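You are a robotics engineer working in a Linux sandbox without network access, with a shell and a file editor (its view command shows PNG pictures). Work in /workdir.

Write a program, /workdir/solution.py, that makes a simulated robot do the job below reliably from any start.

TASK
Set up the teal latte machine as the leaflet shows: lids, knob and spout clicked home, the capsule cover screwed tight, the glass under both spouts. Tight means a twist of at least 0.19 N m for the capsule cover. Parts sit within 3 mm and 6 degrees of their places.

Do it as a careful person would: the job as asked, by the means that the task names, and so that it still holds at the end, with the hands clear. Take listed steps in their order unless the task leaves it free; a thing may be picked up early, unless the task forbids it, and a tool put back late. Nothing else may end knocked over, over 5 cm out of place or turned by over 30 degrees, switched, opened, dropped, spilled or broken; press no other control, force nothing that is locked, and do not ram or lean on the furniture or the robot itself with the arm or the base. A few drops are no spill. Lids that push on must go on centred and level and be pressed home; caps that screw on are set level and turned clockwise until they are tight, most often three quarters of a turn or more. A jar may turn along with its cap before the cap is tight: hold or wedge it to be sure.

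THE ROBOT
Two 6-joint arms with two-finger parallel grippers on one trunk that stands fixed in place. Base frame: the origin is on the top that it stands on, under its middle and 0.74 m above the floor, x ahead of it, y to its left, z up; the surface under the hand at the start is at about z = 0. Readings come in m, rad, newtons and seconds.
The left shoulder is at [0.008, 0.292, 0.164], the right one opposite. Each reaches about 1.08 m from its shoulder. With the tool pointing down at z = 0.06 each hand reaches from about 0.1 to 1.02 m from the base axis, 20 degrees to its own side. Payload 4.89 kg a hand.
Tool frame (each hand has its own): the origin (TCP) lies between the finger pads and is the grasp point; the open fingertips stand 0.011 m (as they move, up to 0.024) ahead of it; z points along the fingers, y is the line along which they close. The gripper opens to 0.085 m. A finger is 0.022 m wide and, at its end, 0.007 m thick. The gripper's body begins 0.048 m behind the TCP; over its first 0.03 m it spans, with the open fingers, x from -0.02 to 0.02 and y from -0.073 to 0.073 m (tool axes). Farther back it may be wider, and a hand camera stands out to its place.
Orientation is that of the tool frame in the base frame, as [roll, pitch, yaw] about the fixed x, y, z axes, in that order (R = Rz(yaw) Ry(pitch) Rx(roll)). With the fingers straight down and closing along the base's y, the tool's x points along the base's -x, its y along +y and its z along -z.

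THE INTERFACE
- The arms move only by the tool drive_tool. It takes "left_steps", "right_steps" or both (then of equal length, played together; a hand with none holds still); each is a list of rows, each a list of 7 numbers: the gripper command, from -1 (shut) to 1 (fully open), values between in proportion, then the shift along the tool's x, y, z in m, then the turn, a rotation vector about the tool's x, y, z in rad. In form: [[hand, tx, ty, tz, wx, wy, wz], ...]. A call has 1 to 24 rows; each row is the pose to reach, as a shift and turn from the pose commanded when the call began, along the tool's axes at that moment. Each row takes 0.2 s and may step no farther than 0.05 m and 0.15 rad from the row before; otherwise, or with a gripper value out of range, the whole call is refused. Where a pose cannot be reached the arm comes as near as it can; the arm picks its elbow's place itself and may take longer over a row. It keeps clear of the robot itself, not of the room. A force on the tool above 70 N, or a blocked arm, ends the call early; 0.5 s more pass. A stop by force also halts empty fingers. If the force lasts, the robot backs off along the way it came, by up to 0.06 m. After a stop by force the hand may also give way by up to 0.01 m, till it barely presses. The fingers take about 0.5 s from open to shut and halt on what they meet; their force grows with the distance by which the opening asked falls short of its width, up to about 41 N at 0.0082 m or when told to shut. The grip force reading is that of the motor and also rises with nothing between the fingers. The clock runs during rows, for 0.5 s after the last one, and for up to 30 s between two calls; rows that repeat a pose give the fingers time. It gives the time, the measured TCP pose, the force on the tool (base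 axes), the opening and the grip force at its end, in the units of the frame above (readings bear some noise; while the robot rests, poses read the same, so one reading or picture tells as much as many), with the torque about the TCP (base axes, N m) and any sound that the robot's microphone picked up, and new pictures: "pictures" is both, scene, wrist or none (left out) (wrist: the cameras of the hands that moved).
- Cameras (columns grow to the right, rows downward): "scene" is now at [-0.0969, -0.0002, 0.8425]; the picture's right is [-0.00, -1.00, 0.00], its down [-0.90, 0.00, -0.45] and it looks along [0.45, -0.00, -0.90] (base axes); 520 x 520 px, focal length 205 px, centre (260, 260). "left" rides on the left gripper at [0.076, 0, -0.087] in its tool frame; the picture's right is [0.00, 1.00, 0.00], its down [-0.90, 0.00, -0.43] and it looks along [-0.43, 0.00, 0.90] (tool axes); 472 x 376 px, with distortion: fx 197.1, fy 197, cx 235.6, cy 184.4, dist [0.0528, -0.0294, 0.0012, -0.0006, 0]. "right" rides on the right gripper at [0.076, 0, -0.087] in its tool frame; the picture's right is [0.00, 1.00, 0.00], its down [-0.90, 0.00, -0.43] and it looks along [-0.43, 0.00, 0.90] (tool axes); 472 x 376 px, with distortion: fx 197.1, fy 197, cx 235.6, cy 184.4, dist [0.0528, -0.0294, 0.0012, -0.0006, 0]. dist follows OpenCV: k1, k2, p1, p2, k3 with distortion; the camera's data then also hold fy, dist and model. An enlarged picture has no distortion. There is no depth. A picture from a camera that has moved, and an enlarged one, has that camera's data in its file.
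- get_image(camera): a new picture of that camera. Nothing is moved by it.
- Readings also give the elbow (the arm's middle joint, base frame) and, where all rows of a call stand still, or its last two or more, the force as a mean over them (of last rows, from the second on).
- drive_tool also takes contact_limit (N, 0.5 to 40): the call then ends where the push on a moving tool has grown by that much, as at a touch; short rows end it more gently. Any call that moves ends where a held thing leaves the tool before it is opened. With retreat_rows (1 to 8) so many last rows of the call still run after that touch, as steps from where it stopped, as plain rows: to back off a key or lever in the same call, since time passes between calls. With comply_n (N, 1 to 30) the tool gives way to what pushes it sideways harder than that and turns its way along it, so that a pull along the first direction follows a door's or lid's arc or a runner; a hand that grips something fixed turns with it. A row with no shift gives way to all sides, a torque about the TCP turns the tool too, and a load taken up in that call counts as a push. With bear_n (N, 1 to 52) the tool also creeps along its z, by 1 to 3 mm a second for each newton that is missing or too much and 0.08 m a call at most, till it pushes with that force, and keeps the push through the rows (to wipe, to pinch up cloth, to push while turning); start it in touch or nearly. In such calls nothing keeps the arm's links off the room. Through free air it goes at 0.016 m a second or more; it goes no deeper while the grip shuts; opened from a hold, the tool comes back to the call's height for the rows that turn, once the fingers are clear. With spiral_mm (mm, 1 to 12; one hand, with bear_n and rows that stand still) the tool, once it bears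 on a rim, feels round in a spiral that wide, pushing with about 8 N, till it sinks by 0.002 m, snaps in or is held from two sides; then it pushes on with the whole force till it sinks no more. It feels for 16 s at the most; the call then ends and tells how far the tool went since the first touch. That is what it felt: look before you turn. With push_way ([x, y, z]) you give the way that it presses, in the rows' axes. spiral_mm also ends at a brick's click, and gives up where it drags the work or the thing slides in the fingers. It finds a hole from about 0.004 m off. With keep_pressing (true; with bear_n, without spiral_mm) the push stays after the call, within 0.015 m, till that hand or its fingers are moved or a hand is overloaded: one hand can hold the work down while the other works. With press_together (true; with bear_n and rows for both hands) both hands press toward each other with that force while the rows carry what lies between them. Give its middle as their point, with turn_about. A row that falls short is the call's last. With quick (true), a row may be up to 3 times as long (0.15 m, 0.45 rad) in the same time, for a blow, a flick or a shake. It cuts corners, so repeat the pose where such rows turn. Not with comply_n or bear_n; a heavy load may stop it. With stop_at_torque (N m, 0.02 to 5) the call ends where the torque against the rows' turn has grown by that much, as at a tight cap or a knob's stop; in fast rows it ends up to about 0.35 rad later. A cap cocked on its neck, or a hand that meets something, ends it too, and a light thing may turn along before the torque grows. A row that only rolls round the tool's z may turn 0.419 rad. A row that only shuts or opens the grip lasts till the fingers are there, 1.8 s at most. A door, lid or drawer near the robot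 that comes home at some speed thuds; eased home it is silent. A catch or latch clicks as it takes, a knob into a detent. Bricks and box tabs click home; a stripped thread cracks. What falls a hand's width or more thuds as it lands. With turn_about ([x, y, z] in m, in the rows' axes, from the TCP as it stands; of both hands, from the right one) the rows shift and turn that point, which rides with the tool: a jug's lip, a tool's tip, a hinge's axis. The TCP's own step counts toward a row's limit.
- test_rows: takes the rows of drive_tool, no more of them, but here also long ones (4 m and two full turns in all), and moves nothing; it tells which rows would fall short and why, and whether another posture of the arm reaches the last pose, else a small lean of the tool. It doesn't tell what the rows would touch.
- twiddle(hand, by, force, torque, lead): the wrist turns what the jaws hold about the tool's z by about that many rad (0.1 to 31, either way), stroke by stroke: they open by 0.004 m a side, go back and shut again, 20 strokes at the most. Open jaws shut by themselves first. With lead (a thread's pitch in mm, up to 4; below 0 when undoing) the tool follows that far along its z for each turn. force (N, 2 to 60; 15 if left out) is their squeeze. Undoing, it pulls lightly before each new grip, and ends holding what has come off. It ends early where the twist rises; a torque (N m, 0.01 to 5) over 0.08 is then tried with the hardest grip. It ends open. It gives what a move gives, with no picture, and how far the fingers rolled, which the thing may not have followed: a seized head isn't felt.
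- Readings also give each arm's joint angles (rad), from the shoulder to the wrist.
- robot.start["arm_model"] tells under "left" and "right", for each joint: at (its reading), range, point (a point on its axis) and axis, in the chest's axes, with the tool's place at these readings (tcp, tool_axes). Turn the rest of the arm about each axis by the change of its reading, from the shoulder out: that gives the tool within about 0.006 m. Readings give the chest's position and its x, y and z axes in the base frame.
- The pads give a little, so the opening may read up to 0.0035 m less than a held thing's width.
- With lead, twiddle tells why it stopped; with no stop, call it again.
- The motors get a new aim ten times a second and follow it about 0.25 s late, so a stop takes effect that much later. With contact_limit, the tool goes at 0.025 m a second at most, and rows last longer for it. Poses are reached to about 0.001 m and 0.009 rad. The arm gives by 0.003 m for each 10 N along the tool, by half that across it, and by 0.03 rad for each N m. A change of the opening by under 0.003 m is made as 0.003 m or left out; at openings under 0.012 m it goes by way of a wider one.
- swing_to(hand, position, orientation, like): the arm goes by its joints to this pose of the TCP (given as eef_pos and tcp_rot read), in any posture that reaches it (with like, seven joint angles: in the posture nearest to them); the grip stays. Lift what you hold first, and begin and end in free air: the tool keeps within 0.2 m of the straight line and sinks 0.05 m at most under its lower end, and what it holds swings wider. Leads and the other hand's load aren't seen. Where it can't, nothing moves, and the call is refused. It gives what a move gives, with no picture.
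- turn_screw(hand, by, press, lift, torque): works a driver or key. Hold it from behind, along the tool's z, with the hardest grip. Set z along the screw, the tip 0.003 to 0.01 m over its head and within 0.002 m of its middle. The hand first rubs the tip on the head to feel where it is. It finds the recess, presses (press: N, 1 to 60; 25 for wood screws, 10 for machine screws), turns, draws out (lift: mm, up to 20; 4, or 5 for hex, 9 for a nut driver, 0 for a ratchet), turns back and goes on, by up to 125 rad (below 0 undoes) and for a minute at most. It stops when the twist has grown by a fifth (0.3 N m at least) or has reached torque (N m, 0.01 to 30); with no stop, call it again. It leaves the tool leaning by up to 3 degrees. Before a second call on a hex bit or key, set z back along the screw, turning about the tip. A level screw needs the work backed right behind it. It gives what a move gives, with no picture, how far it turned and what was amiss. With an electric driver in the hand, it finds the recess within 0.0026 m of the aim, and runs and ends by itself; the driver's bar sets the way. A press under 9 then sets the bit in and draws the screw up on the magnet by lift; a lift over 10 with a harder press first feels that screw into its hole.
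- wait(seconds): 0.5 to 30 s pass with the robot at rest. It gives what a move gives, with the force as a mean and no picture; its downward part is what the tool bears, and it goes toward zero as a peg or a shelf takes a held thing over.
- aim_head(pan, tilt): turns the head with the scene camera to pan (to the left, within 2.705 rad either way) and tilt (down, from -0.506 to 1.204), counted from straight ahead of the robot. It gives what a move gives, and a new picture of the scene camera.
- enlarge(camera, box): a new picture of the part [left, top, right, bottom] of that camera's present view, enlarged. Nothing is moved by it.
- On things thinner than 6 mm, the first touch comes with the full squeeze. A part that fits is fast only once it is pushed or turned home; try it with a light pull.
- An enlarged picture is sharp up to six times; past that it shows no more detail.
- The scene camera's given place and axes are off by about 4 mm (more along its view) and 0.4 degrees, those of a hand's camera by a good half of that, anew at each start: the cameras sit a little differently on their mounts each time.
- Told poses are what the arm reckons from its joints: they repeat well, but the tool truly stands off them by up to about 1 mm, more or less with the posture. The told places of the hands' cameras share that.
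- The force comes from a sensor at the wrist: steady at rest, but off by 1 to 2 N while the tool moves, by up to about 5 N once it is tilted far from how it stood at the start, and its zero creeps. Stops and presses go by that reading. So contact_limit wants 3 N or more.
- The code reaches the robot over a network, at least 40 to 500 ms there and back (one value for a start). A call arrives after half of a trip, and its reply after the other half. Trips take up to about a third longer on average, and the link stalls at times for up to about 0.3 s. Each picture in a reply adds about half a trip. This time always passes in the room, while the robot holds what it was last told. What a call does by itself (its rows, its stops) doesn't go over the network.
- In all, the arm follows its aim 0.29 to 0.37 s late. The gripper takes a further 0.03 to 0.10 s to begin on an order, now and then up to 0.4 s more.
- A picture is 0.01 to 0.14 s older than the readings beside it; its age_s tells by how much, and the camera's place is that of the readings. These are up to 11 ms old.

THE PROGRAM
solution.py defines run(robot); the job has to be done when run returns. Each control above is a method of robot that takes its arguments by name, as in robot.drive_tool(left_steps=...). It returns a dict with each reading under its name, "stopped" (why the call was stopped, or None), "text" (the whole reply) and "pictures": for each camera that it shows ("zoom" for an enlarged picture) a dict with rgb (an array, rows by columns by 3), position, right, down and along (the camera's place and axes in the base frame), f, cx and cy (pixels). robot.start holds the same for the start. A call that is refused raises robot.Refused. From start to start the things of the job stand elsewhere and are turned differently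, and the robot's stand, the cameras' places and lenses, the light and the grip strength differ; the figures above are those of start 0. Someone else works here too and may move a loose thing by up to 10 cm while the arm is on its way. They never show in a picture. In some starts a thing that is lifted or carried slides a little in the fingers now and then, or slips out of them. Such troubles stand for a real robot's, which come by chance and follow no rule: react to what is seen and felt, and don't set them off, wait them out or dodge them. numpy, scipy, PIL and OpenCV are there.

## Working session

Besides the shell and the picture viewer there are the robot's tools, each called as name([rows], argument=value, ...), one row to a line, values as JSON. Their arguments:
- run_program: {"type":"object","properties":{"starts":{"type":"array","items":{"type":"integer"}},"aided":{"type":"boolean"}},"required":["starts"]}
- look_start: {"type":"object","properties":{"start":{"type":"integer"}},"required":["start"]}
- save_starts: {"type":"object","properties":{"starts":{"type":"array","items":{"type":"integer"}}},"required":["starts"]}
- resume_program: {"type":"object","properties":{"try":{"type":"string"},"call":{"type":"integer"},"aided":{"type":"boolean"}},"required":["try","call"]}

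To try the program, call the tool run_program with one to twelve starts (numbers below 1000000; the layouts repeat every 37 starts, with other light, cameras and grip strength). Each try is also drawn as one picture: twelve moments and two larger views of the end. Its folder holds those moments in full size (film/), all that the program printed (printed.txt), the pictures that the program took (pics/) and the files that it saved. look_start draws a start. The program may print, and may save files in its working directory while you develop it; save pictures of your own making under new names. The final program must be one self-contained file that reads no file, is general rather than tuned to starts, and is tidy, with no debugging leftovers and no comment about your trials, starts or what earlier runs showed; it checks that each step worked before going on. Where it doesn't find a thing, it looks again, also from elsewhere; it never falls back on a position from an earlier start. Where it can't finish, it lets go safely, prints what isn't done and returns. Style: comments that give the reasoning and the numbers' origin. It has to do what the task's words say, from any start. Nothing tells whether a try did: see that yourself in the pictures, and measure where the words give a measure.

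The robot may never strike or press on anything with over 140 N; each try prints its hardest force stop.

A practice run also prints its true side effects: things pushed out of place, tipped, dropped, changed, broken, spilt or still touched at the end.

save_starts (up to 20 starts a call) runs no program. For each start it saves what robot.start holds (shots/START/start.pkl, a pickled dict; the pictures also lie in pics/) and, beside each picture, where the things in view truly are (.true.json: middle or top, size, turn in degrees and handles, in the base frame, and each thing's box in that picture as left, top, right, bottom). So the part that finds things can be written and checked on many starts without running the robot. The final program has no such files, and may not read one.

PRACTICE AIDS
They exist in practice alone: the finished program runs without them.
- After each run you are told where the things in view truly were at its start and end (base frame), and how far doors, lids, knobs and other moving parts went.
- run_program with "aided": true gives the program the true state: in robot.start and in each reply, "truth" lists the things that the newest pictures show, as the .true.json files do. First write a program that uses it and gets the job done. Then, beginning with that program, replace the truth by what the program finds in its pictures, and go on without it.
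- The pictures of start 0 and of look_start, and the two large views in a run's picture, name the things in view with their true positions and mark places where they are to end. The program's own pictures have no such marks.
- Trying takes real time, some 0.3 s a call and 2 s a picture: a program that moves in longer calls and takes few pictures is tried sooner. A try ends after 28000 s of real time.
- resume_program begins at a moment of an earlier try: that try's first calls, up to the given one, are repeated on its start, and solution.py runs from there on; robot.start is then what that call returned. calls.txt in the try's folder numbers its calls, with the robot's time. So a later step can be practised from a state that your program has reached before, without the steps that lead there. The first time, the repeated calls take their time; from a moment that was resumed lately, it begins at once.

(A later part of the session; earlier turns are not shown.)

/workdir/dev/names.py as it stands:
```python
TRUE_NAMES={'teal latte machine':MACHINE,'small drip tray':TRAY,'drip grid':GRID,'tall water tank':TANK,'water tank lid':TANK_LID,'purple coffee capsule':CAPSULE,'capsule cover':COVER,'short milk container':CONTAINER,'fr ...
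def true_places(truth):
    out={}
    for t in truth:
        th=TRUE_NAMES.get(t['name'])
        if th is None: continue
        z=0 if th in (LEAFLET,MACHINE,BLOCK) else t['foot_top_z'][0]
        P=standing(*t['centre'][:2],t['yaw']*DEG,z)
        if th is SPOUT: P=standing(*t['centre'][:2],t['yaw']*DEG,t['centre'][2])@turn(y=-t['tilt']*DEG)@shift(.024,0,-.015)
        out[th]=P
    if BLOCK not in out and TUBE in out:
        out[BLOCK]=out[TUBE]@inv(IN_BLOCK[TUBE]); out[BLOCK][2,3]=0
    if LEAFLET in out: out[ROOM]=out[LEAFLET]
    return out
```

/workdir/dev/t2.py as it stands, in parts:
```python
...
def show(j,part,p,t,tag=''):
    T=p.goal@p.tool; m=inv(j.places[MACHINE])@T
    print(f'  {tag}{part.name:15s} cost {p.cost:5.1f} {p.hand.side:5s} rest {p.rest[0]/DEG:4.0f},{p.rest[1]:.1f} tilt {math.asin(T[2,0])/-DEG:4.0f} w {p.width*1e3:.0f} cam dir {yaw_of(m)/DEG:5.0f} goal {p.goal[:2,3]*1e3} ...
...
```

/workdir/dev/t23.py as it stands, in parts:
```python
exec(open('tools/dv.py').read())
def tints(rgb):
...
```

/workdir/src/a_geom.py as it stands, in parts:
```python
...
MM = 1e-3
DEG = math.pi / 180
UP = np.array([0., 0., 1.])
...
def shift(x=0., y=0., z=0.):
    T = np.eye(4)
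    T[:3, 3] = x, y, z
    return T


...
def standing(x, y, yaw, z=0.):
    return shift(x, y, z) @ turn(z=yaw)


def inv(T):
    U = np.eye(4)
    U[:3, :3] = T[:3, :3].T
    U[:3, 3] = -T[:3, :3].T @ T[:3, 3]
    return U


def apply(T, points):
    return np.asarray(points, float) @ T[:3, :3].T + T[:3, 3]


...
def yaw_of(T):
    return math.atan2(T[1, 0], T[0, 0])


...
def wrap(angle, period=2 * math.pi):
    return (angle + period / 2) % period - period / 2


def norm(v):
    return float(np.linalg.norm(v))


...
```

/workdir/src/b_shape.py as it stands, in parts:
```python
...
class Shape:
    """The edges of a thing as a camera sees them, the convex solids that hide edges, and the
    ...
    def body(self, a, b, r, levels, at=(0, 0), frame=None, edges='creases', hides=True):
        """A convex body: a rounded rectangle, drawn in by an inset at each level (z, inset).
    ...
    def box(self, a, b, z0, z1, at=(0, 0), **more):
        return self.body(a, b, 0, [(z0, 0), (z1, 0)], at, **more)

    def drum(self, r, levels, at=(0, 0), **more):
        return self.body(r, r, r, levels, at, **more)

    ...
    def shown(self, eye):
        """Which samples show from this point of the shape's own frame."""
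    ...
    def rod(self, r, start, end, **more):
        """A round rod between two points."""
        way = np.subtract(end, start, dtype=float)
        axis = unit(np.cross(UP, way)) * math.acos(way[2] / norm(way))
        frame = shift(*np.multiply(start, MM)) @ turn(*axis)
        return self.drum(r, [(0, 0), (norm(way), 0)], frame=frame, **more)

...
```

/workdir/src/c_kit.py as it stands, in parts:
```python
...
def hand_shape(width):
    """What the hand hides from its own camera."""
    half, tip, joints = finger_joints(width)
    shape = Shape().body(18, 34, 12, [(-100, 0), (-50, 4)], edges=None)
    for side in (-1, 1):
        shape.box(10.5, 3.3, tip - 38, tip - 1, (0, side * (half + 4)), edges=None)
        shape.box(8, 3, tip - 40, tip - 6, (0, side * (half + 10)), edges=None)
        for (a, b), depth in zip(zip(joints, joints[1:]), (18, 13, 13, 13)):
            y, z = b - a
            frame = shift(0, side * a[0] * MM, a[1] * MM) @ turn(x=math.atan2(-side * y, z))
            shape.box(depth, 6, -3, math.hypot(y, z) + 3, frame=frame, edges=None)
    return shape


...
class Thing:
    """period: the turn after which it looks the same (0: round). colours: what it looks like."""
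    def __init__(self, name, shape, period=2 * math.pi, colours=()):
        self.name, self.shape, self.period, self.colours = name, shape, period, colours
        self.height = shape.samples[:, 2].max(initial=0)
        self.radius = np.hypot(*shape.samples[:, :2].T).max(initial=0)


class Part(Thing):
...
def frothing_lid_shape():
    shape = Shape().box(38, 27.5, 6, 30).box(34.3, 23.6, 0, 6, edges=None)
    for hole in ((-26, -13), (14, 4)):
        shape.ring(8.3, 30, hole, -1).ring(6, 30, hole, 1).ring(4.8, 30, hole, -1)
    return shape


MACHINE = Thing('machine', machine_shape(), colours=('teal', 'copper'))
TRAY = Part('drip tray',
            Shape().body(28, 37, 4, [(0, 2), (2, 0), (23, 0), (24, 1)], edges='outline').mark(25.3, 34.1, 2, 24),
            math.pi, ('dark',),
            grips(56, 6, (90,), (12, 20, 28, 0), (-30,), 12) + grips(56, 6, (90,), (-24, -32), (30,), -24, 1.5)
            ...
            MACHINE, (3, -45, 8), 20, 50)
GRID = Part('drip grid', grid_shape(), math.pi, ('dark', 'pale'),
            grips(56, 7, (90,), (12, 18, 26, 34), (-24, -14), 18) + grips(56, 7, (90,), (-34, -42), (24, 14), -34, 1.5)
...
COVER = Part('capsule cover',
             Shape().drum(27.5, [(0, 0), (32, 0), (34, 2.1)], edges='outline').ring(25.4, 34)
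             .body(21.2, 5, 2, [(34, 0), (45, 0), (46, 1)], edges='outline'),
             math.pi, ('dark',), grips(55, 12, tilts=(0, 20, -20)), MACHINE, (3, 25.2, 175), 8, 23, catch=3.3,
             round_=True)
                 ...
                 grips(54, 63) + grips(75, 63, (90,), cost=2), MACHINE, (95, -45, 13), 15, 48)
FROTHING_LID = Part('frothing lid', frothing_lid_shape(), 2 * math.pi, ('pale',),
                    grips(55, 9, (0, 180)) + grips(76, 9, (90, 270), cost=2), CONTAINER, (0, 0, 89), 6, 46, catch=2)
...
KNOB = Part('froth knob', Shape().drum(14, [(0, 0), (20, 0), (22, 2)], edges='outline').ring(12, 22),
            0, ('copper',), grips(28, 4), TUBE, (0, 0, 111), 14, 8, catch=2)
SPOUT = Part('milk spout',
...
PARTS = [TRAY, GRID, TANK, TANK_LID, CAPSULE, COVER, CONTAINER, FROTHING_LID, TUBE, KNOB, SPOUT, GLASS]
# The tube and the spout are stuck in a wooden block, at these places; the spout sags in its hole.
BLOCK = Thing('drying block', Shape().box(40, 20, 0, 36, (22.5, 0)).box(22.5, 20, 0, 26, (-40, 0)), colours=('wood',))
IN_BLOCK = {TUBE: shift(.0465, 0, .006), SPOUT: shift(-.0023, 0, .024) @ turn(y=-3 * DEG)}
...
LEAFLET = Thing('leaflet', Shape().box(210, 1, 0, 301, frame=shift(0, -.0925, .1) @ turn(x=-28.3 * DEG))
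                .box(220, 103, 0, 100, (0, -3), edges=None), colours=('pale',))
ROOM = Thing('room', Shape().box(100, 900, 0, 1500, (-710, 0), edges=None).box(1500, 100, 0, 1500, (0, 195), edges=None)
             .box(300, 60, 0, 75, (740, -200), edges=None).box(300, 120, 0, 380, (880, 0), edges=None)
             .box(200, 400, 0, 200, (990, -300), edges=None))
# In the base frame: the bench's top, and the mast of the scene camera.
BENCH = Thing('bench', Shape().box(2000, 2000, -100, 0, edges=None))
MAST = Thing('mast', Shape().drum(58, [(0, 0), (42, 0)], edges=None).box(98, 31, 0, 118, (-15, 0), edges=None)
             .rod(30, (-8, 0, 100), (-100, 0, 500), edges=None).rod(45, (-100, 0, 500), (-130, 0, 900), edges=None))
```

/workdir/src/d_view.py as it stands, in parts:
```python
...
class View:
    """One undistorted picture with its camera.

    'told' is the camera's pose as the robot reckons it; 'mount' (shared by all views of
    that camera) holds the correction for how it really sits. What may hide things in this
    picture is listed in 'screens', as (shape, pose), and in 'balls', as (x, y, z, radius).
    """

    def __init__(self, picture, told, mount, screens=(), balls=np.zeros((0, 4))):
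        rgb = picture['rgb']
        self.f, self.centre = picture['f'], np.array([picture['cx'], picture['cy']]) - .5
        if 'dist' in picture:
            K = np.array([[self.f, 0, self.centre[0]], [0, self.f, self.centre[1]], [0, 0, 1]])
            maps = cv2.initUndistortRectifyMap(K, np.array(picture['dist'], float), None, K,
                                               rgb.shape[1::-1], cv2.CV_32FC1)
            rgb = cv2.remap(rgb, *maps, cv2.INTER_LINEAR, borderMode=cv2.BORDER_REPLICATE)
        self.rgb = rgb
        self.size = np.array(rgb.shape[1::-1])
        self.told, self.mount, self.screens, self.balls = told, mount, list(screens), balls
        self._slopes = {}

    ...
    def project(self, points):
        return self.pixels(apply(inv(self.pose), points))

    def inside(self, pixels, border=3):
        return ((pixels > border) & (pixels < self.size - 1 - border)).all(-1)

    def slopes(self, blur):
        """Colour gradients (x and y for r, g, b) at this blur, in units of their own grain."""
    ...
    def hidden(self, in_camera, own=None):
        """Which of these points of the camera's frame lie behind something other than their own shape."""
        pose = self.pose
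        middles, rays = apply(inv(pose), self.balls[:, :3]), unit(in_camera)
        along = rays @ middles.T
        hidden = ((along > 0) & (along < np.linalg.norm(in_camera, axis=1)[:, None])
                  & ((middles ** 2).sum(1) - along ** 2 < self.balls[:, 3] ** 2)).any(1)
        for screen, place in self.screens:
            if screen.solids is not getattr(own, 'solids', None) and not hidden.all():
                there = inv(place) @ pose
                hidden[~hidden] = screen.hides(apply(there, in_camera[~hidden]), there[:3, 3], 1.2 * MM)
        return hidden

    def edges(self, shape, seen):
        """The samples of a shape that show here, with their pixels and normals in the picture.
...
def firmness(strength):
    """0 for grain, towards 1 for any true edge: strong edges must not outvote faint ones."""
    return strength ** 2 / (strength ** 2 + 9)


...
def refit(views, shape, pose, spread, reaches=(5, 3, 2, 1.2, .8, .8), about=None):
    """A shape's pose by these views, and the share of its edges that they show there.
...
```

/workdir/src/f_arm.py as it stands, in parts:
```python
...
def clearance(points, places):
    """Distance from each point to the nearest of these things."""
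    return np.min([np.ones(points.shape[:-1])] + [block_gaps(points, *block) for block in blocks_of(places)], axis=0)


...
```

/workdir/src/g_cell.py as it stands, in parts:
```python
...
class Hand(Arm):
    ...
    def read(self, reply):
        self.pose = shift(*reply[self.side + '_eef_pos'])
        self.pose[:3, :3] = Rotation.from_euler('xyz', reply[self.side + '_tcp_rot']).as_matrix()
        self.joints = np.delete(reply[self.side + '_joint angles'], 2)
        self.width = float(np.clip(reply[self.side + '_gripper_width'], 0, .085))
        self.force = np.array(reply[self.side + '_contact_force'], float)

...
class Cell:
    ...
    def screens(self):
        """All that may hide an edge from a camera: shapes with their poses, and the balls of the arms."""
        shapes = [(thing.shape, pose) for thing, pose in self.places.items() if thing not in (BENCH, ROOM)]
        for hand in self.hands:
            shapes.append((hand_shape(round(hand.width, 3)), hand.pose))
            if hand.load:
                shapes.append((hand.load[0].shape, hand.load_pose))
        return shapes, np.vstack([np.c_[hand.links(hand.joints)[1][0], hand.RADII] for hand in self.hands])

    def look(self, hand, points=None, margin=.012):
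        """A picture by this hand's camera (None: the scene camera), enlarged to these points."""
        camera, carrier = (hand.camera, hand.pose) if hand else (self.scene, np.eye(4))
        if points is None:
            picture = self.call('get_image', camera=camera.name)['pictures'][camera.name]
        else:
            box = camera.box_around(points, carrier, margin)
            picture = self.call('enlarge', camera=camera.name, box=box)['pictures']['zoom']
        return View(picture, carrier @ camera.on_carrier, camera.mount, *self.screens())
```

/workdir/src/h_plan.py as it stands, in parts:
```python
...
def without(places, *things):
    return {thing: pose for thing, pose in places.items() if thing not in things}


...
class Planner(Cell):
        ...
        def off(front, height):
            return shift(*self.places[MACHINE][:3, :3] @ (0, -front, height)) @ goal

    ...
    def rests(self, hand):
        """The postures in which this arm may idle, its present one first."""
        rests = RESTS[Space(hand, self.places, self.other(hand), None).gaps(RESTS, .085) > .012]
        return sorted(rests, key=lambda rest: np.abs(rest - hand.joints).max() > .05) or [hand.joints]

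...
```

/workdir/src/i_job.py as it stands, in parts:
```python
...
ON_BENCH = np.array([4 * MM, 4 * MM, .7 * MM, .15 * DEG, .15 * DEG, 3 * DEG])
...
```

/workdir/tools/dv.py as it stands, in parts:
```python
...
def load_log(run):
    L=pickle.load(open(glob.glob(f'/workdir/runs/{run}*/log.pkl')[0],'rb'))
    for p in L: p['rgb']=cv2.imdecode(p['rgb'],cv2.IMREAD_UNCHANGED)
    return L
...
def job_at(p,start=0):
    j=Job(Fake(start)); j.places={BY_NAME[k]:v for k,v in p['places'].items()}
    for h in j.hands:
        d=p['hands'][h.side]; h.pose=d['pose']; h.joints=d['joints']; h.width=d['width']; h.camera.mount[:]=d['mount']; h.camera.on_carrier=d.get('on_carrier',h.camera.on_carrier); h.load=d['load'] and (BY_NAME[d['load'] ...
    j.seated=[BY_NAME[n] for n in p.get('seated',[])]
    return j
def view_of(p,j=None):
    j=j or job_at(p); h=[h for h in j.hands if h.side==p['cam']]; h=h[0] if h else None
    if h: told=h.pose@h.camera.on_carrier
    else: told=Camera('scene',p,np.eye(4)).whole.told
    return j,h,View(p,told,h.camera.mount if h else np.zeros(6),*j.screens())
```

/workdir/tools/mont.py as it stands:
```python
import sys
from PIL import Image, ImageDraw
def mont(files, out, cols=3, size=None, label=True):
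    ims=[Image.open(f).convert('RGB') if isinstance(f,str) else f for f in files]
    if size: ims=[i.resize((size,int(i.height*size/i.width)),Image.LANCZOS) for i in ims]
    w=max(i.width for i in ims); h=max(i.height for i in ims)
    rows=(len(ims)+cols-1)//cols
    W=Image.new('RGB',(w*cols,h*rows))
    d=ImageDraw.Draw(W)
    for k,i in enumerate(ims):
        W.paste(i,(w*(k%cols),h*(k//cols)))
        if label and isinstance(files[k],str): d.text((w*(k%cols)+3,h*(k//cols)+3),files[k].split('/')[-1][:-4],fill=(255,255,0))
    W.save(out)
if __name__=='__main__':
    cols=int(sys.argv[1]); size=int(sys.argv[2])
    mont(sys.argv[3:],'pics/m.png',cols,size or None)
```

```bash
cd /workdir && python3 - <<'E'
s=open('src/c_kit.py').read()
s=s.replace("""    shape = Shape().body(18, 34, 12, [(-100, 0), (-50, 4)], edges=None)
""","""    shape = Shape().body(18, 34, 12, [(-100, 0), (-50, 4)], edges=None).drum(38, [(-200, 0), (-100, 0)], edges=None)
""").replace('"""What the hand hides from its own camera."""','"""What the hand hides from the cameras."""')
s=s.replace("BENCH = Thing('bench', Shape().box(2000, 2000, -100, 0, edges=None))","BENCH = Thing('bench', Shape().box(2000, 2000, -100, 0, edges=None, hides=False))")
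s=s.replace(".rod(45, (-100, 0, 500), (-130, 0, 900), edges=None))","\n             .rod(45, (-100, 0, 500), (-130, 0, 900), edges=None, hides=False))")
open('src/c_kit.py','w').write(s)
E
python3 dev/t23.py
```

```text
suction tube    66 [0.01 0.11 0.16 0.2  0.3 ] [-0.1  -0.02  0.    0.03  0.04] [-0.13 -0.04  0.03  0.15  0.24]
bench           272 [-0.34 -0.01 -0.    0.01  0.16] [-0.04 -0.01 -0.    0.04  0.17] [-0.83 -0.25  0.    0.14  0.31]
drip tray       47 [0.13 0.15 0.15 0.16 0.16] [0.09 0.12 0.13 0.14 0.15] [-1.1  -1.02 -0.83 -0.41 -0.16]
glass           81 [-0.01  0.    0.02  0.05  0.06] [0.01 0.04 0.05 0.07 0.08] [-0.1  -0.03  0.06  0.13  0.26]
capsule cover   75 [-0.01  0.13  0.15  0.16  0.16] [-0.01  0.11  0.13  0.14  0.15] [-1.13 -0.89 -0.59 -0.29  0.19]
water tank      79 [-0.37 -0.32  0.04  0.08  0.13] [0.06 0.07 0.08 0.16 0.17] [-0.8  -0.41  0.02  0.1   0.16]
milk container  79 [-0.    0.02  0.03  0.06  0.08] [0.01 0.05 0.06 0.07 0.08] [-0.13 -0.06  0.01  0.1   0.21]
frothing lid    86 [-0.34  0.15  0.19  0.2   0.21] [0.   0.01 0.02 0.05 0.16] [-0.24  0.39  0.53  0.62  0.7 ]
machine         90 [-0.35 -0.32 -0.26  0.28  0.6 ] [-0.48 -0.07  0.15  0.17  0.17] [-0.93 -0.68 -0.3   0.    0.25]
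drip grid       53 [0.12 0.14 0.15 0.16 0.18] [0.08 0.09 0.1  0.11 0.13] [-0.07  0.15  0.34  0.61  0.67]
tank lid        98 [-0.2  -0.03  0.14  0.15  0.17] [-0.05 -0.02  0.13  0.14  0.15] [-1.33 -1.04 -0.75 -0.21  0.13]
leaflet         16 [0.15 0.16 0.17 0.17 0.18] [0.07 0.07 0.07 0.08 0.08] [0.17 0.23 0.33 0.41 0.49]
froth knob      91 [0.   0.33 0.56 0.63 0.65] [-0.53 -0.49 -0.46 -0.24  0.  ] [-0.79 -0.56 -0.21  0.1   0.54]
drying block    22 [0.33 0.34 0.37 0.39 0.4 ] [-0.3  -0.27 -0.25 -0.2  -0.16] [-0.48 -0.21 -0.03  0.09  0.21]
capsule         71 [0.44 0.54 0.6  0.66 0.69] [0.65 0.79 0.85 0.89 0.9 ] [-1.03 -0.93 -0.67 -0.25  0.14]
```

```bash
cd /workdir && python3 - <<'E'
s=open('src/c_kit.py').read()
s=s.replace("colours=('teal', 'copper'))","colours=('teal',))").replace("('dark', 'pale')","('grey',)").replace("('dark',)","('grey',)")
s=s.replace("frothing_lid_shape(), 2 * math.pi, ('pale',)","frothing_lid_shape(), 2 * math.pi, ('cream',)").replace("('pale',)","('grey', 'cream')")
s=s.replace("('copper',)","('brown',)").replace("('wood',)","('brown',)")
s=s.replace("""        self.radius = np.hypot(*shape.samples[:, :2].T).max(initial=0)
""","""        self.radius = np.hypot(*shape.samples[:, :2].T).max(initial=0)
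        self.rests = [(np.eye(4), period)]
""")
open('src/c_kit.py','w').write(s)
s=open('src/d_view.py').read()
s=s.replace("""    that camera) holds the correction for how it really sits. What may hide things in this
    picture is listed in 'screens', as (shape, pose), and in 'balls', as (x, y, z, radius).
""","""    that camera) holds the correction for how it really sits. What may hide an edge is listed in
    'places' (the things, as far as they are known), in 'screens' (the hands, as shape and
    pose) and in 'balls' (the arms, as x, y, z and radius).
""").replace("mount, screens=(), balls=np.zeros((0, 4))):","mount, places=None, screens=(), balls=np.zeros((0, 4))):")
s=s.replace("self.told, self.mount, self.screens, self.balls = told, mount, list(screens), balls","self.told, self.mount, self.places, self.screens, self.balls = told, mount, places, list(screens), balls")
s=s.replace("""        for screen, place in self.screens:
            if screen.solids is not getattr(own, 'solids', None) and not hidden.all():""","""        for screen, place in self.screens + [(thing.shape, place) for thing, place in self.places.items()]:
            if screen.solids and screen.solids is not getattr(own, 'solids', None) and not hidden.all():""")
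open('src/d_view.py','w').write(s)
s=open('src/g_cell.py').read()
s=s.replace("""        shapes = [(thing.shape, pose) for thing, pose in self.places.items() if thing not in (BENCH, ROOM)]
""","""        shapes = []
""").replace('"""All that may hide an edge from a camera: shapes with their poses, and the balls of the arms."""','"""What of the robot may hide an edge from a camera: shapes with their poses, and the balls of the arms."""')
s=s.replace("camera.mount, *self.screens())","camera.mount, self.places, *self.screens())")
open('src/g_cell.py','w').write(s)
s=open('tools/dv.py').read()
s=s.replace("np.zeros(6),*j.screens())","j.scene.mount,j.places,*j.screens())")
open('tools/dv.py','w').write(s)
E
cat > src/e_find.py <<'E'


# ---------------------------------------------------------- finding things

# The job's share of the bench, in cells of 1 cm.
CELLS = np.array([(x, y, 0) for x in np.arange(0, .7, .01) for y in np.arange(-.54, .63, .01)])
# Hues as log(red / green) and log(blue / green), less those of the bench's top in the same
# picture. That takes out the light and the camera's colour cast.
HUES = [('bench', 0, 0), ('clear', .03, .06), ('grey', .15, .12), ('cream', .19, .02), ('teal', -.3, .15),
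        ('teal', -.1, .16), ('brown', .36, -.23), ('brown', .58, -.45), ('purple', .6, .85)]


class Search:
    """One view, made ready for trying a thing at many places: its hues, and its edges by direction."""

    def __init__(self, view):
        self.view = view
        self.room = clearance(CELLS + 5 * MM * UP, without(view.places, BENCH))
        light = np.log(cv2.GaussianBlur(view.rgb.astype(np.float32), (0, 0), 1.2) + 8)
        hues = light[..., ::2] - light[..., 1:2]
        cells, pixels, _ = self.showing(CELLS, self.room > 0)
        bare = self.at(hues, pixels)[::1 + len(cells) // 400]
        # The bench's top has one hue all over, so that is the commonest.
        alike = np.linalg.norm(bare[:, None] - bare, axis=2) < .03
        bench = np.median(bare[alike[alike.sum(1).argmax()]], 0) if len(bare) else 0
        self.hue = np.argmin([(((hues - bench) - np.float32(hue[1:])) ** 2).sum(2) for hue in HUES], 0)
        gx, gy = np.dsplit(view.slopes(1.2), 2)
        xx, xy, yy = (gx * gx).sum(2), (gx * gy).sum(2), (gy * gy).sum(2)
        across = [c * c * xx + 2 * c * s * xy + s * s * yy
                  for c, s in ((math.cos(k * math.pi / 8), math.sin(k * math.pi / 8)) for k in range(8))]
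        self.edges = np.array([cv2.dilate(firmness(np.sqrt(np.maximum(3 * square - 2 * (xx + yy), 0))), None)
                               for square in across])

    @staticmethod
    def at(image, pixels):
        return image[np.rint(pixels[:, 1]).astype(int), np.rint(pixels[:, 0]).astype(int)]

    def showing(self, points, wanted):
        """Those of the wanted points that show in the view, with their pixels and depths."""
        in_camera = apply(inv(self.view.pose), points)
        pixels = self.view.pixels(in_camera)
        keep = wanted & self.view.inside(pixels) & (in_camera[:, 2] > .05)
        keep[keep] = ~self.view.hidden(in_camera[keep])
        return points[keep], pixels[keep], in_camera[keep, 2]

    def blobs(self, thing, height, radius):
        """The points at this height round which the view has most of a thing's colours."""
        points, pixels, depths = self.showing(CELLS + height * UP, self.room > 0)
        mask = np.isin(self.hue, [k for k, hue in enumerate(HUES) if hue[0] in thing.colours])
        sums = cv2.integral(mask.astype(np.uint8))
        half = np.maximum(.5 * radius * self.view.f / depths, 1.5)[:, None]
        low, high = (np.clip(pixels + side * half, 0, self.view.size) for side in (-1, 1))
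        corners = [self.at(sums, np.c_[a[:, 0], b[:, 1]]) for a in (low, high) for b in (low, high)]
        share = (corners[0] - corners[1] - corners[2] + corners[3]) / (2 * half[:, 0]) ** 2
        for _ in range(6):
            if share.max(initial=0) < .25:
                return
            best = share.argmax()
            # On a patch that is coloured all over, its middle is the best guess.
            near = (share > .9 * share[best]) & (np.linalg.norm(points - points[best], axis=1) < radius)
            middle = points[near].mean(0)
            yield middle
            share[near | (np.linalg.norm(points - middle, axis=1) < radius)] = 0

    def guesses(self, thing, rest, period):
        """(share of its edges that are roughly met, pose) for a thing that rests in this way, the best first."""
        hull = apply(rest, thing.shape.hull)
        middle = (hull.min(0) + hull.max(0)) / 2
        centred = shift(-middle[0], -middle[1]) @ rest
        radius = np.hypot(*(hull - middle)[:, :2].T).max()
        step = max(2.5 * MM, radius / 16)
        steps = np.arange(-9, 10) * step
        offsets = np.array([(x, y, 0) for x in steps for y in steps])
        camera, out = inv(self.view.pose), []
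        for blob in self.blobs(thing, middle[2], radius):
            best = 0, None
            for yaw in np.arange(0, period or 1e-3, min(2.5 * step / radius, 20 * DEG)):
                pose = standing(*blob[:2], yaw) @ centred
                s, _, normals, _, weight = self.view.edges(thing.shape, camera @ pose)
                some = np.s_[::1 + len(s) // 80]
                if len(s) < 8:
                    continue
                pixels = self.view.pixels(apply(camera @ pose, s[some, :3]) + (offsets @ camera[:3, :3].T)[:, None])
                column, row = np.clip(np.rint(pixels), 0, self.view.size - 1).astype(int).T
                direction = np.rint(np.arctan2(*normals[some, ::-1].T) * 8 / math.pi).astype(int) % 8
                met = weight[some] @ self.edges[direction[:, None], row, column] / weight[some].sum()
                best = max(best, (met.max(), shift(*offsets[met.argmax()]) @ pose), key=lambda guess: guess[0])
            out.append(best)
        return sorted(out, key=lambda guess: -guess[0])


def visible(view, shape, pose):
    """The share of a shape's edges, of those that face the camera, that nothing hides or cuts off."""
    seen = inv(view.pose) @ pose
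    return len(view.edges(shape, seen)[0]) / max(1, shape.shown(inv(seen)[:3, 3]).sum())


def judge(views, thing, pose):
    """A thing's pose by the best of these views, the share of its edges that they meet, and how much they show."""
    shares = np.array([visible(view, thing.shape, pose) for view in views])
    # Pictures with less than 0.8 pixels to the millimetre count for less.
    sharp = np.array([min(1., view.f / norm(view.pose[:3, 3] - pose[:3, 3]) / 800) for view in views])
    weights = shares ** 2 * sharp
    best = [k for k in np.argsort(-weights)[:3] if shares[k] > .4]
    if not best:
        return pose, 0., 0.
    fits = [refit([views[k]], thing.shape, pose, ON_BENCH, (7, 4, 2, 1.2)) for k in best]
    return fits[0][0], np.average([met for _, met in fits], weights=weights[best]), weights[best].sum()
E
cat > dev/t24.py <<'E'
# raw guesses: is the true pose among them, and with what scores
exec(open('tools/dv.py').read())
import time
R={}
for r in map(int,sys.argv[1:]):
    L=load_log(f'009_start{r}'); allp=[p for p in L if p['stage']=='survey'][-1]; TP=true_places(allp['truth'].values())
    for p in L:
        if p['stage'] not in('survey','calibrate') or (p['cam']!='scene' and p['kind']=='zoom') or p['kind']=='scene' or (p['cam']=='scene' and p['n']>7): continue
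        j=job_at(p); j.places={k:v for k,v in j.places.items() if k in (BENCH,MAST,MACHINE,LEAFLET,ROOM)}
        for h in j.hands: h.camera.mount[:]=allp['hands'][h.side]['mount']
        j,h,v=view_of(p,j); t0=time.time(); S=Search(v); t1=time.time(); row=[]
        for th in [q for q in PARTS if q not in IN_BLOCK]+[BLOCK]:
            G=S.guesses(th,*th.rests[0]); vis=visible(v,th.shape,TP[th]); 
            ok=[(k,m) for k,(m,T) in enumerate(G) if T is not None and norm((T-TP[th])[:2,3])<.013 and abs(wrap(yaw_of(T)-yaw_of(TP[th]),min(th.period,math.pi) or 1e-9))<.2]
            bad=max([m for k,(m,T) in enumerate(G) if k not in [a for a,_ in ok]],default=0)
            R.setdefault((th.name,p['cam']=='scene'),[]).append((vis,ok[0][0] if ok else -1,ok[0][1] if ok else 0,bad))
        print(r,p['n'],p['cam'],'%.1f %.1f'%(t1-t0,time.time()-t1),end='; ')
print()
for k,a in R.items():
    a=np.array(a); g=a[a[:,0]>.8]; f=g[g[:,1]>=0]
    print(k,len(g),'found',len(f),'rank0',(f[:,1]==0).sum(),'score',np.percentile(f[:,2],(0,20,50)) if len(f) else '', 'bad',np.percentile(a[:,3],(50,90,100)))
E
python3 dev/t24.py 39 45 47
```

```text
39 2 scene 0.1 1.0; 39 3 scene 0.1 0.9; 39 4 scene 0.1 1.0; 39 5 scene 0.1 1.6; 39 6 scene 0.1 0.6; 39 7 scene 0.1 1.3; 39 11 left 0.1 1.8; 39 14 left 0.1 2.3; 39 18 left 0.1 1.6; 39 21 left 0.1 1.5; 39 28 left 0.1 1.4; 39 36 right 0.1 1.8; 39 39 right 0.1 1.9; 39 43 right 0.1 2.4; 39 46 right 0.1 2.0; 39 53 right 0.1 1.9; 45 2 scene 0.1 1.2; 45 3 scene 0.1 1.1; 45 4 scene 0.1 1.2; 45 5 scene 0.1 1.3; 45 6 scene 0.1 0.7; 45 7 scene 0.1 1.3; 45 11 left 0.1 2.0; 45 14 left 0.1 2.2; 45 18 left 0.1 1.9; 45 21 left 0.1 1.5; 45 28 left 0.1 1.4; 45 36 right 0.1 2.0; 45 39 right 0.1 1.9; 45 43 right 0.1 2.3; 45 46 right 0.1 1.9; 45 53 right 0.1 2.0; 45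 280 left 0.1 2.2; 45 281 right 0.1 1.1; 47 2 scene 0.1 0.7; 47 3 scene 0.1 0.9; 47 4 scene 0.1 0.8; 47 5 scene 0.1 1.0; 47 6 scene 0.1 0.5; 47 7 scene 0.1 1.3; 47 11 left 0.1 2.0; 47 14 left 0.1 1.6; 47 18 left 0.1 1.9; 47 21 left 0.1 1.6; 47 28 left 0.1 1.4; 47 36 right 0.1 2.1; 47 39 right 0.1 1.9; 47 43 right 0.1 2.0; 47 46 right 0.1 2.0; 47 53 right 0.1 1.6; 
('drip tray', True) 4 found 2 rank0 1 score [0.82 0.85 0.9 ] bad [0.82 0.97 0.98]
('drip grid', True) 4 found 2 rank0 2 score [0.96 0.96 0.97] bad [0.67 0.8  0.96]
('water tank', True) 3 found 1 rank0 1 score [0.85 0.85 0.85] bad [0.62 0.84 0.89]
('tank lid', True) 4 found 1 rank0 1 score [0.94 0.94 0.94] bad [0.75 0.92 0.95]
('capsule', True) 2 found 2 rank0 2 score [1. 1. 1.] bad [0.   0.   0.99]
('capsule cover', True) 4 found 1 rank0 1 score [0.97 0.97 0.97] bad [0.7  0.97 0.99]
('milk container', True) 2 found 2 rank0 2 score [0.68 0.7  0.74] bad [0.62 0.75 0.8 ]
('frothing lid', True) 4 found 4 rank0 4 score [0.94 0.95 0.96] bad [0.31 0.88 0.98]
('froth knob', True) 4 found 2 rank0 2 score [0.99 0.99 0.99] bad [0.   0.76 0.85]
('glass', True) 2 found 2 rank0 2 score [0.78 0.79 0.81] bad [0.58 0.71 0.73]
('drying block', True) 4 found 4 rank0 4 score [0.81 0.83 0.86] bad [0.   0.76 0.9 ]
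('drip tray', False) 9 found 8 rank0 4 score [0.78 0.81 0.89] bad [0.91 0.96 0.98]
('drip grid', False) 11 found 8 rank0 7 score [0.59 0.82 0.96] bad [0.72 0.87 0.98]
('water tank', False) 12 found 8 rank0 7 score [0.5  0.61 0.67] bad [0.63 0.81 0.91]
('tank lid', False) 18 found 9 rank0 6 score [0.62 0.73 0.89] bad [0.85 0.92 0.96]
('capsule', False) 8 found 8 rank0 8 score [0.95 0.96 0.98] bad [0.   0.97 0.97]
('capsule cover', False) 17 found 2 rank0 2 score [0.9  0.92 0.94] bad [0.76 0.9  0.97]
('milk container', False) 16 found 12 rank0 2 score [0.28 0.41 0.44] bad [0.65 0.81 0.94]
('frothing lid', False) 13 found 13 rank0 13 score [0.83 0.88 0.91] bad [0.74 0.83 0.88]
('froth knob', False) 13 found 10 rank0 10 score [0.92 0.95 0.95] bad [0.79 0.9  0.93]
('glass', False) 11 found 6 rank0 1 score [0.35 0.37 0.43] bad [0.52 0.62 0.74]
('drying block', False) 16 found 16 rank0 12 score [0.77 0.8  0.83] bad [0.74 0.9  0.91]
```

```bash
cd /workdir && python3 - <<'E'
s=open('src/e_find.py').read()
old=s[s.index("        across = [c * c"):s.index("    @staticmethod")]
new='''        self.edges = np.zeros((8, *xx.shape), np.float32)
        for k in range(8):
            c, s = math.cos(k * math.pi / 8), math.sin(k * math.pi / 8)
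            strength = np.sqrt(np.maximum(3 * (c * c * xx + 2 * c * s * xy + s * s * yy) - 2 * (xx + yy), 0))
            # Each edge is thinned to its crest, and then counts 1 to 2 pixels to either side of it.
            crest = cv2.dilate(firmness(strength) * (strength > .92 * cv2.dilate(strength, None)), None)
            self.edges[k] = cv2.blur(crest, (3, 3))

'''
s=s.replace(old,new)
open('src/e_find.py','w').write(s)
s=open('dev/t24.py').read()
s=s.replace("and abs(wrap(yaw_of(T)-yaw_of(TP[th]),min(th.period,math.pi) or 1e-9))<.2]","and (th is COVER or abs(wrap(yaw_of(T)-yaw_of(TP[th]),min(th.period,math.pi) or 1e-9))<.2)]")
s=s.replace("""        print(r,p['n'],p['cam'],'%.1f %.1f'%(t1-t0,time.time()-t1),end='; ')\n""","")
s=s.replace("""            R.setdefault""","""            if vis>.8 and not ok: print(r,p['n'],p['cam'],th.name,[(round(float(m),2),round(norm((T-TP[th])[:2,3])*1e3),round(wrap(yaw_of(T)-yaw_of(TP[th]),math.pi)/DEG)) for m,T in G if T is not None])
            R.setdefault""")
s=s.replace("or (p['cam']=='scene' and p['n']>7)","or (p['cam']=='scene' and p['n']>7) or p['n']>60")
open('dev/t24.py','w').write(s)
E
python3 dev/t24.py 39 45 47
```

```text
39 4 scene drip tray [(0.69, 14, -3), (0.61, 158, 6), (0.52, 235, 25), (0.33, 270, -65), (0.3, 245, -65), (0.29, 239, -57)]
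39 4 scene tank lid [(0.61, 16, 4), (0.5, 186, -5), (0.49, 309, 30), (0.37, 223, -69), (0.3, 236, -69), (0.3, 267, -68)]
39 5 scene froth knob [(0.46, 184, 83), (0.44, 184, 83), (0.35, 162, 83), (0.32, 130, 83), (0.31, 130, 83), (0.31, 146, 83)]
39 7 scene water tank [(0.66, 15, 3), (0.6, 16, 3), (0.46, 18, 3), (0.33, 63, 49), (0.29, 99, -69), (0.28, 12, 85)]
39 7 scene tank lid [(0.61, 16, 4), (0.46, 327, 22), (0.43, 347, 22), (0.31, 309, -69), (0.3, 386, -32), (0.29, 300, -69)]
39 11 left drying block [(0.65, 333, -88), (0.59, 15, 2), (0.58, 47, 2), (0.48, 19, 2)]
39 14 left milk container [(0.44, 286, 87), (0.42, 213, 15), (0.37, 268, 60), (0.36, 271, 78), (0.33, 21, 87), (0.3, 111, 87)]
39 14 left froth knob [(0.66, 177, 83), (0.64, 175, 83), (0.64, 175, 83), (0.62, 177, 83), (0.58, 139, 83), (0.52, 297, 83)]
39 18 left capsule cover [(0.48, 274, -10), (0.34, 220, -23), (0.23, 411, 54), (0.17, 469, 67), (0.17, 452, 67), (0.16, 433, 41)]
39 18 left glass [(0.27, 337, 89), (0.27, 415, 89), (0.25, 413, 89), (0.23, 385, 89), (0.16, 449, 89), (0.15, 403, 89)]
39 21 left capsule cover [(0.39, 255, -62), (0.38, 180, -23), (0.37, 233, -87), (0.31, 203, -74), (0.26, 518, 54), (0.19, 512, -23)]
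39 39 right tank lid [(0.56, 8, 22), (0.55, 416, 48), (0.51, 274, 48), (0.47, 383, -69), (0.45, 382, -78), (0.3, 237, -69)]
39 39 right capsule cover [(0.63, 152, 28), (0.53, 272, 16), (0.36, 216, -36), (0.35, 211, 28), (0.32, 228, 41), (0.23, 614, 3)]
39 39 right glass [(0.27, 411, 89), (0.25, 368, 89), (0.24, 404, 89), (0.24, 458, 89), (0.23, 434, 89), (0.2, 328, 89)]
39 43 right milk container [(0.33, 229, 6), (0.33, 57, 6), (0.31, 285, -76), (0.28, 162, -4), (0.28, 24, -84), (0.25, 211, 87)]
39 43 right froth knob [(0.58, 177, 83), (0.56, 177, 83), (0.56, 177, 83), (0.49, 143, 83), (0.46, 139, 83), (0.4, 103, 83)]
45 6 scene drip tray [(0.72, 222, 69), (0.57, 29, -2)]
45 6 scene drip grid [(0.38, 229, 69), (0.34, 20, -2)]
45 6 scene water tank [(0.45, 129, -74), (0.44, 121, -74)]
45 6 scene tank lid [(0.45, 134, 87), (0.44, 147, 88)]
45 6 scene capsule cover [(0.5, 238, 48), (0.39, 94, 61), (0.37, 94, -16), (0.36, 96, -55), (0.35, 59, -80), (0.31, 45, 87)]
45 11 left drip grid [(0.39, 217, 60), (0.38, 687, 60), (0.35, 28, -2), (0.34, 653, 24), (0.3, 455, 42), (0.24, 299, 88)]
45 11 left water tank [(0.31, 240, -29), (0.25, 146, 24), (0.24, 108, -2), (0.19, 176, 24), (0.18, 241, -2), (0.15, 222, 15)]
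45 11 left tank lid [(0.59, 581, 78), (0.55, 170, 60), (0.54, 325, -47), (0.51, 115, 88), (0.5, 556, 87), (0.24, 191, -11)]
45 11 left capsule cover [(0.46, 247, -3), (0.45, 405, -29), (0.42, 90, -29), (0.22, 264, 61), (0.19, 618, -3), (0.17, 615, -3)]
45 14 left tank lid [(0.57, 541, 42), (0.54, 670, 42), (0.49, 493, 33), (0.46, 268, -20), (0.46, 114, -83), (0.43, 579, 42)]
45 14 left capsule cover [(0.63, 288, 61), (0.44, 365, -55), (0.41, 574, -80), (0.34, 81, 35), (0.33, 465, -80), (0.32, 82, 61)]
45 18 left tank lid [(0.7, 327, -47), (0.53, 178, 60), (0.42, 525, 87), (0.41, 257, -38), (0.36, 203, 78), (0.24, 537, -56)]
45 18 left capsule cover [(0.71, 286, 74), (0.47, 242, -42), (0.45, 399, -3), (0.36, 275, -16), (0.24, 614, -55), (0.22, 569, 74)]
45 21 left drip tray [(0.77, 225, -29), (0.55, 22, 88), (0.48, 234, 24), (0.46, 441, 24), (0.32, 307, 42), (0.31, 417, -20)]
45 28 left glass [(0.37, 143, 33), (0.32, 141, 33), (0.29, 51, 33), (0.24, 159, 33), (0.23, 117, 33), (0.19, 175, 33)]
45 36 right drip grid [(0.37, 223, 60), (0.35, 491, 69), (0.33, 18, -2), (0.33, 458, 42), (0.29, 303, 88), (0.23, 675, 24)]
45 36 right water tank [(0.34, 139, 15), (0.33, 146, 87), (0.25, 162, 15), (0.25, 106, 6), (0.24, 223, -11), (0.18, 185, 15)]
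45 36 right tank lid [(0.68, 524, 60), (0.56, 170, 60), (0.52, 328, -47), (0.42, 112, 88), (0.34, 565, 88), (0.31, 217, -20)]
45 36 right capsule cover [(0.41, 248, -3), (0.41, 401, -55), (0.36, 90, 87), (0.25, 263, 87), (0.19, 649, -16), (0.17, 638, 87)]
45 39 right tank lid [(0.71, 327, -47), (0.58, 178, 60), (0.46, 200, -11), (0.46, 129, -2), (0.34, 526, 87), (0.21, 590, 78)]
45 39 right capsule cover [(0.44, 282, 10), (0.44, 398, -3), (0.16, 640, -42), (0.13, 628, -80), (0.13, 617, 87), (0.12, 613, -3)]
45 43 right tank lid [(0.55, 627, 42), (0.55, 113, 88), (0.45, 518, -83), (0.42, 592, 42), (0.4, 273, -20), (0.24, 137, -2)]
45 43 right capsule cover [(0.68, 287, 48), (0.38, 428, -29), (0.3, 551, -42), (0.28, 79, 35), (0.27, 81, 10), (0.24, 480, 61)]
45 43 right milk container [(0.44, 192, -61), (0.39, 252, -42), (0.36, 182, -33), (0.22, 259, 56), (0.21, 292, 83), (0.13, 9, 12)]
45 53 right froth knob [(0.44, 235, 63), (0.43, 235, 63), (0.43, 235, 63), (0.39, 235, 63), (0.37, 197, 63), (0.35, 237, 63)]
47 2 scene froth knob [(0.49, 90, 64), (0.47, 88, 64), (0.46, 90, 64), (0.4, 104, 64), (0.34, 122, 64), (0.33, 153, 64)]
47 7 scene capsule cover [(0.45, 140, 65), (0.43, 226, 78), (0.23, 481, 52), (0.17, 371, -76), (0.16, 414, -64), (0.16, 315, -76)]
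47 18 left water tank [(0.34, 447, 18), (0.3, 69, -46), (0.28, 49, -1), (0.27, 36, -37), (0.26, 57, -10), (0.26, 451, -19)]
47 18 left tank lid [(0.51, 258, 21), (0.48, 163, 67), (0.43, 451, 39), (0.35, 260, 40), (0.29, 298, 39), (0.27, 391, 39)]
47 18 left capsule cover [(0.21, 397, 78), (0.13, 321, 14), (0.13, 284, -89), (0.13, 282, -64), (0.13, 310, -89), (0.12, 312, 26)]
47 21 left capsule cover [(0.55, 127, 52), (0.34, 228, -38), (0.33, 224, -51), (0.3, 229, -64), (0.24, 215, -38), (0.19, 324, 14)]
47 21 left glass [(0.27, 364, 1), (0.26, 507, 1), (0.21, 314, 1), (0.19, 309, 1), (0.15, 547, 1), (0.14, 502, 1)]
47 36 right capsule cover [(0.42, 139, 78), (0.35, 297, 26), (0.3, 216, 52), (0.27, 219, -76), (0.23, 426, 65), (0.19, 458, -12)]
47 39 right tank lid [(0.5, 12, 12), (0.43, 435, -15), (0.42, 440, 40), (0.33, 186, 40), (0.31, 273, 39), (0.28, 401, -33)]
47 39 right capsule cover [(0.26, 216, 78), (0.2, 351, -25), (0.18, 468, 14), (0.17, 472, -12), (0.14, 399, -38), (0.09, 280, 65)]
47 39 right glass [(0.26, 368, 1), (0.24, 323, 1), (0.23, 365, 1), (0.2, 471, 1), (0.2, 321, 1), (0.19, 285, 1)]

('drip tray', True) 4 found 2 rank0 1 score [0.57 0.61 0.67] bad [0.53 0.72 0.72]
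('drip grid', True) 4 found 3 rank0 2 score [0.37 0.49 0.67] bad [0.41 0.51 0.62]
('water tank', True) 3 found 1 rank0 1 score [0.63 0.63 0.63] bad [0.37 0.59 0.66]
('tank lid', True) 4 found 1 rank0 0 score [0.56 0.56 0.56] bad [0.52 0.61 0.61]
('capsule', True) 2 found 2 rank0 2 score [0.75 0.76 0.77] bad [0.   0.   0.71]
('capsule cover', True) 4 found 2 rank0 2 score [0.72 0.72 0.72] bad [0.44 0.5  0.77]
('milk container', True) 2 found 2 rank0 2 score [0.49 0.52 0.57] bad [0.38 0.51 0.53]
('frothing lid', True) 4 found 4 rank0 4 score [0.58 0.59 0.6 ] bad [0.18 0.51 0.59]
('froth knob', True) 4 found 2 rank0 2 score [0.77 0.77 0.78] bad [0.   0.49 0.6 ]
('glass', True) 2 found 2 rank0 2 score [0.49 0.52 0.56] bad [0.36 0.43 0.44]
('drying block', True) 4 found 4 rank0 4 score [0.47 0.48 0.5 ] bad [0.   0.39 0.61]
('drip tray', False) 9 found 8 rank0 5 score [0.5  0.52 0.62] bad [0.63 0.74 0.79]
('drip grid', False) 11 found 9 rank0 8 score [0.32 0.5  0.75] bad [0.42 0.55 0.78]
('water tank', False) 12 found 9 rank0 8 score [0.25 0.4  0.48] bad [0.38 0.49 0.61]
('tank lid', False) 17 found 8 rank0 4 score [0.32 0.46 0.61] bad [0.58 0.69 0.71]
('capsule', False) 8 found 8 rank0 8 score [0.61 0.62 0.67] bad [0.   0.69 0.81]
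('capsule cover', False) 16 found 3 rank0 3 score [0.68 0.69 0.7 ] bad [0.44 0.63 0.71]
('milk container', False) 14 found 11 rank0 2 score [0.21 0.26 0.28] bad [0.37 0.5  0.7 ]
('frothing lid', False) 12 found 12 rank0 12 score [0.55 0.59 0.64] bad [0.46 0.51 0.59]
('froth knob', False) 13 found 10 rank0 10 score [0.66 0.68 0.71] bad [0.45 0.58 0.66]
('glass', False) 11 found 6 rank0 3 score [0.24 0.24 0.28] bad [0.29 0.36 0.39]
('drying block', False) 14 found 13 rank0 10 score [0.43 0.53 0.56] bad [0.46 0.61 0.67]
```

```bash
cd /workdir && cat > dev/t25.py <<'E'
exec(open('tools/dv.py').read())
PAL=np.array([(0,90,0),(120,200,255),(130,130,130),(255,240,180),(0,140,160),(0,140,160),(170,110,40),(230,100,0),(160,0,200),(0,0,0),(0,0,0)],np.uint8)
ims=[]
for a in sys.argv[1:]:
    r,n=map(int,a.split(':')); L=load_log(f'009_start{r}'); p=[q for q in L if q['n']==n][0]
    j=job_at(p); j.places={k:v for k,v in j.places.items() if k in (BENCH,MAST,MACHINE,LEAFLET,ROOM)}
    j,h,v=view_of(p,j); S=Search(v); im=PAL[S.hue].copy()
    for b in S.blobs(COVER,.02,.027): cv2.circle(im,tuple(v.project(b).astype(int)),4,(255,0,0),-1)
    for q in S.showing(CELLS,S.room>0)[1][::3]: cv2.circle(im,tuple(q.astype(int)),0,(255,255,255),-1)
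    ims+=[Image.fromarray(v.rgb),Image.fromarray(im)]
mont(ims,'pics/m.png',4,430)
E
python3 dev/t25.py 39:18 45:14 45:6 47:7 47:21 45:11
```

```text
(no output)
```

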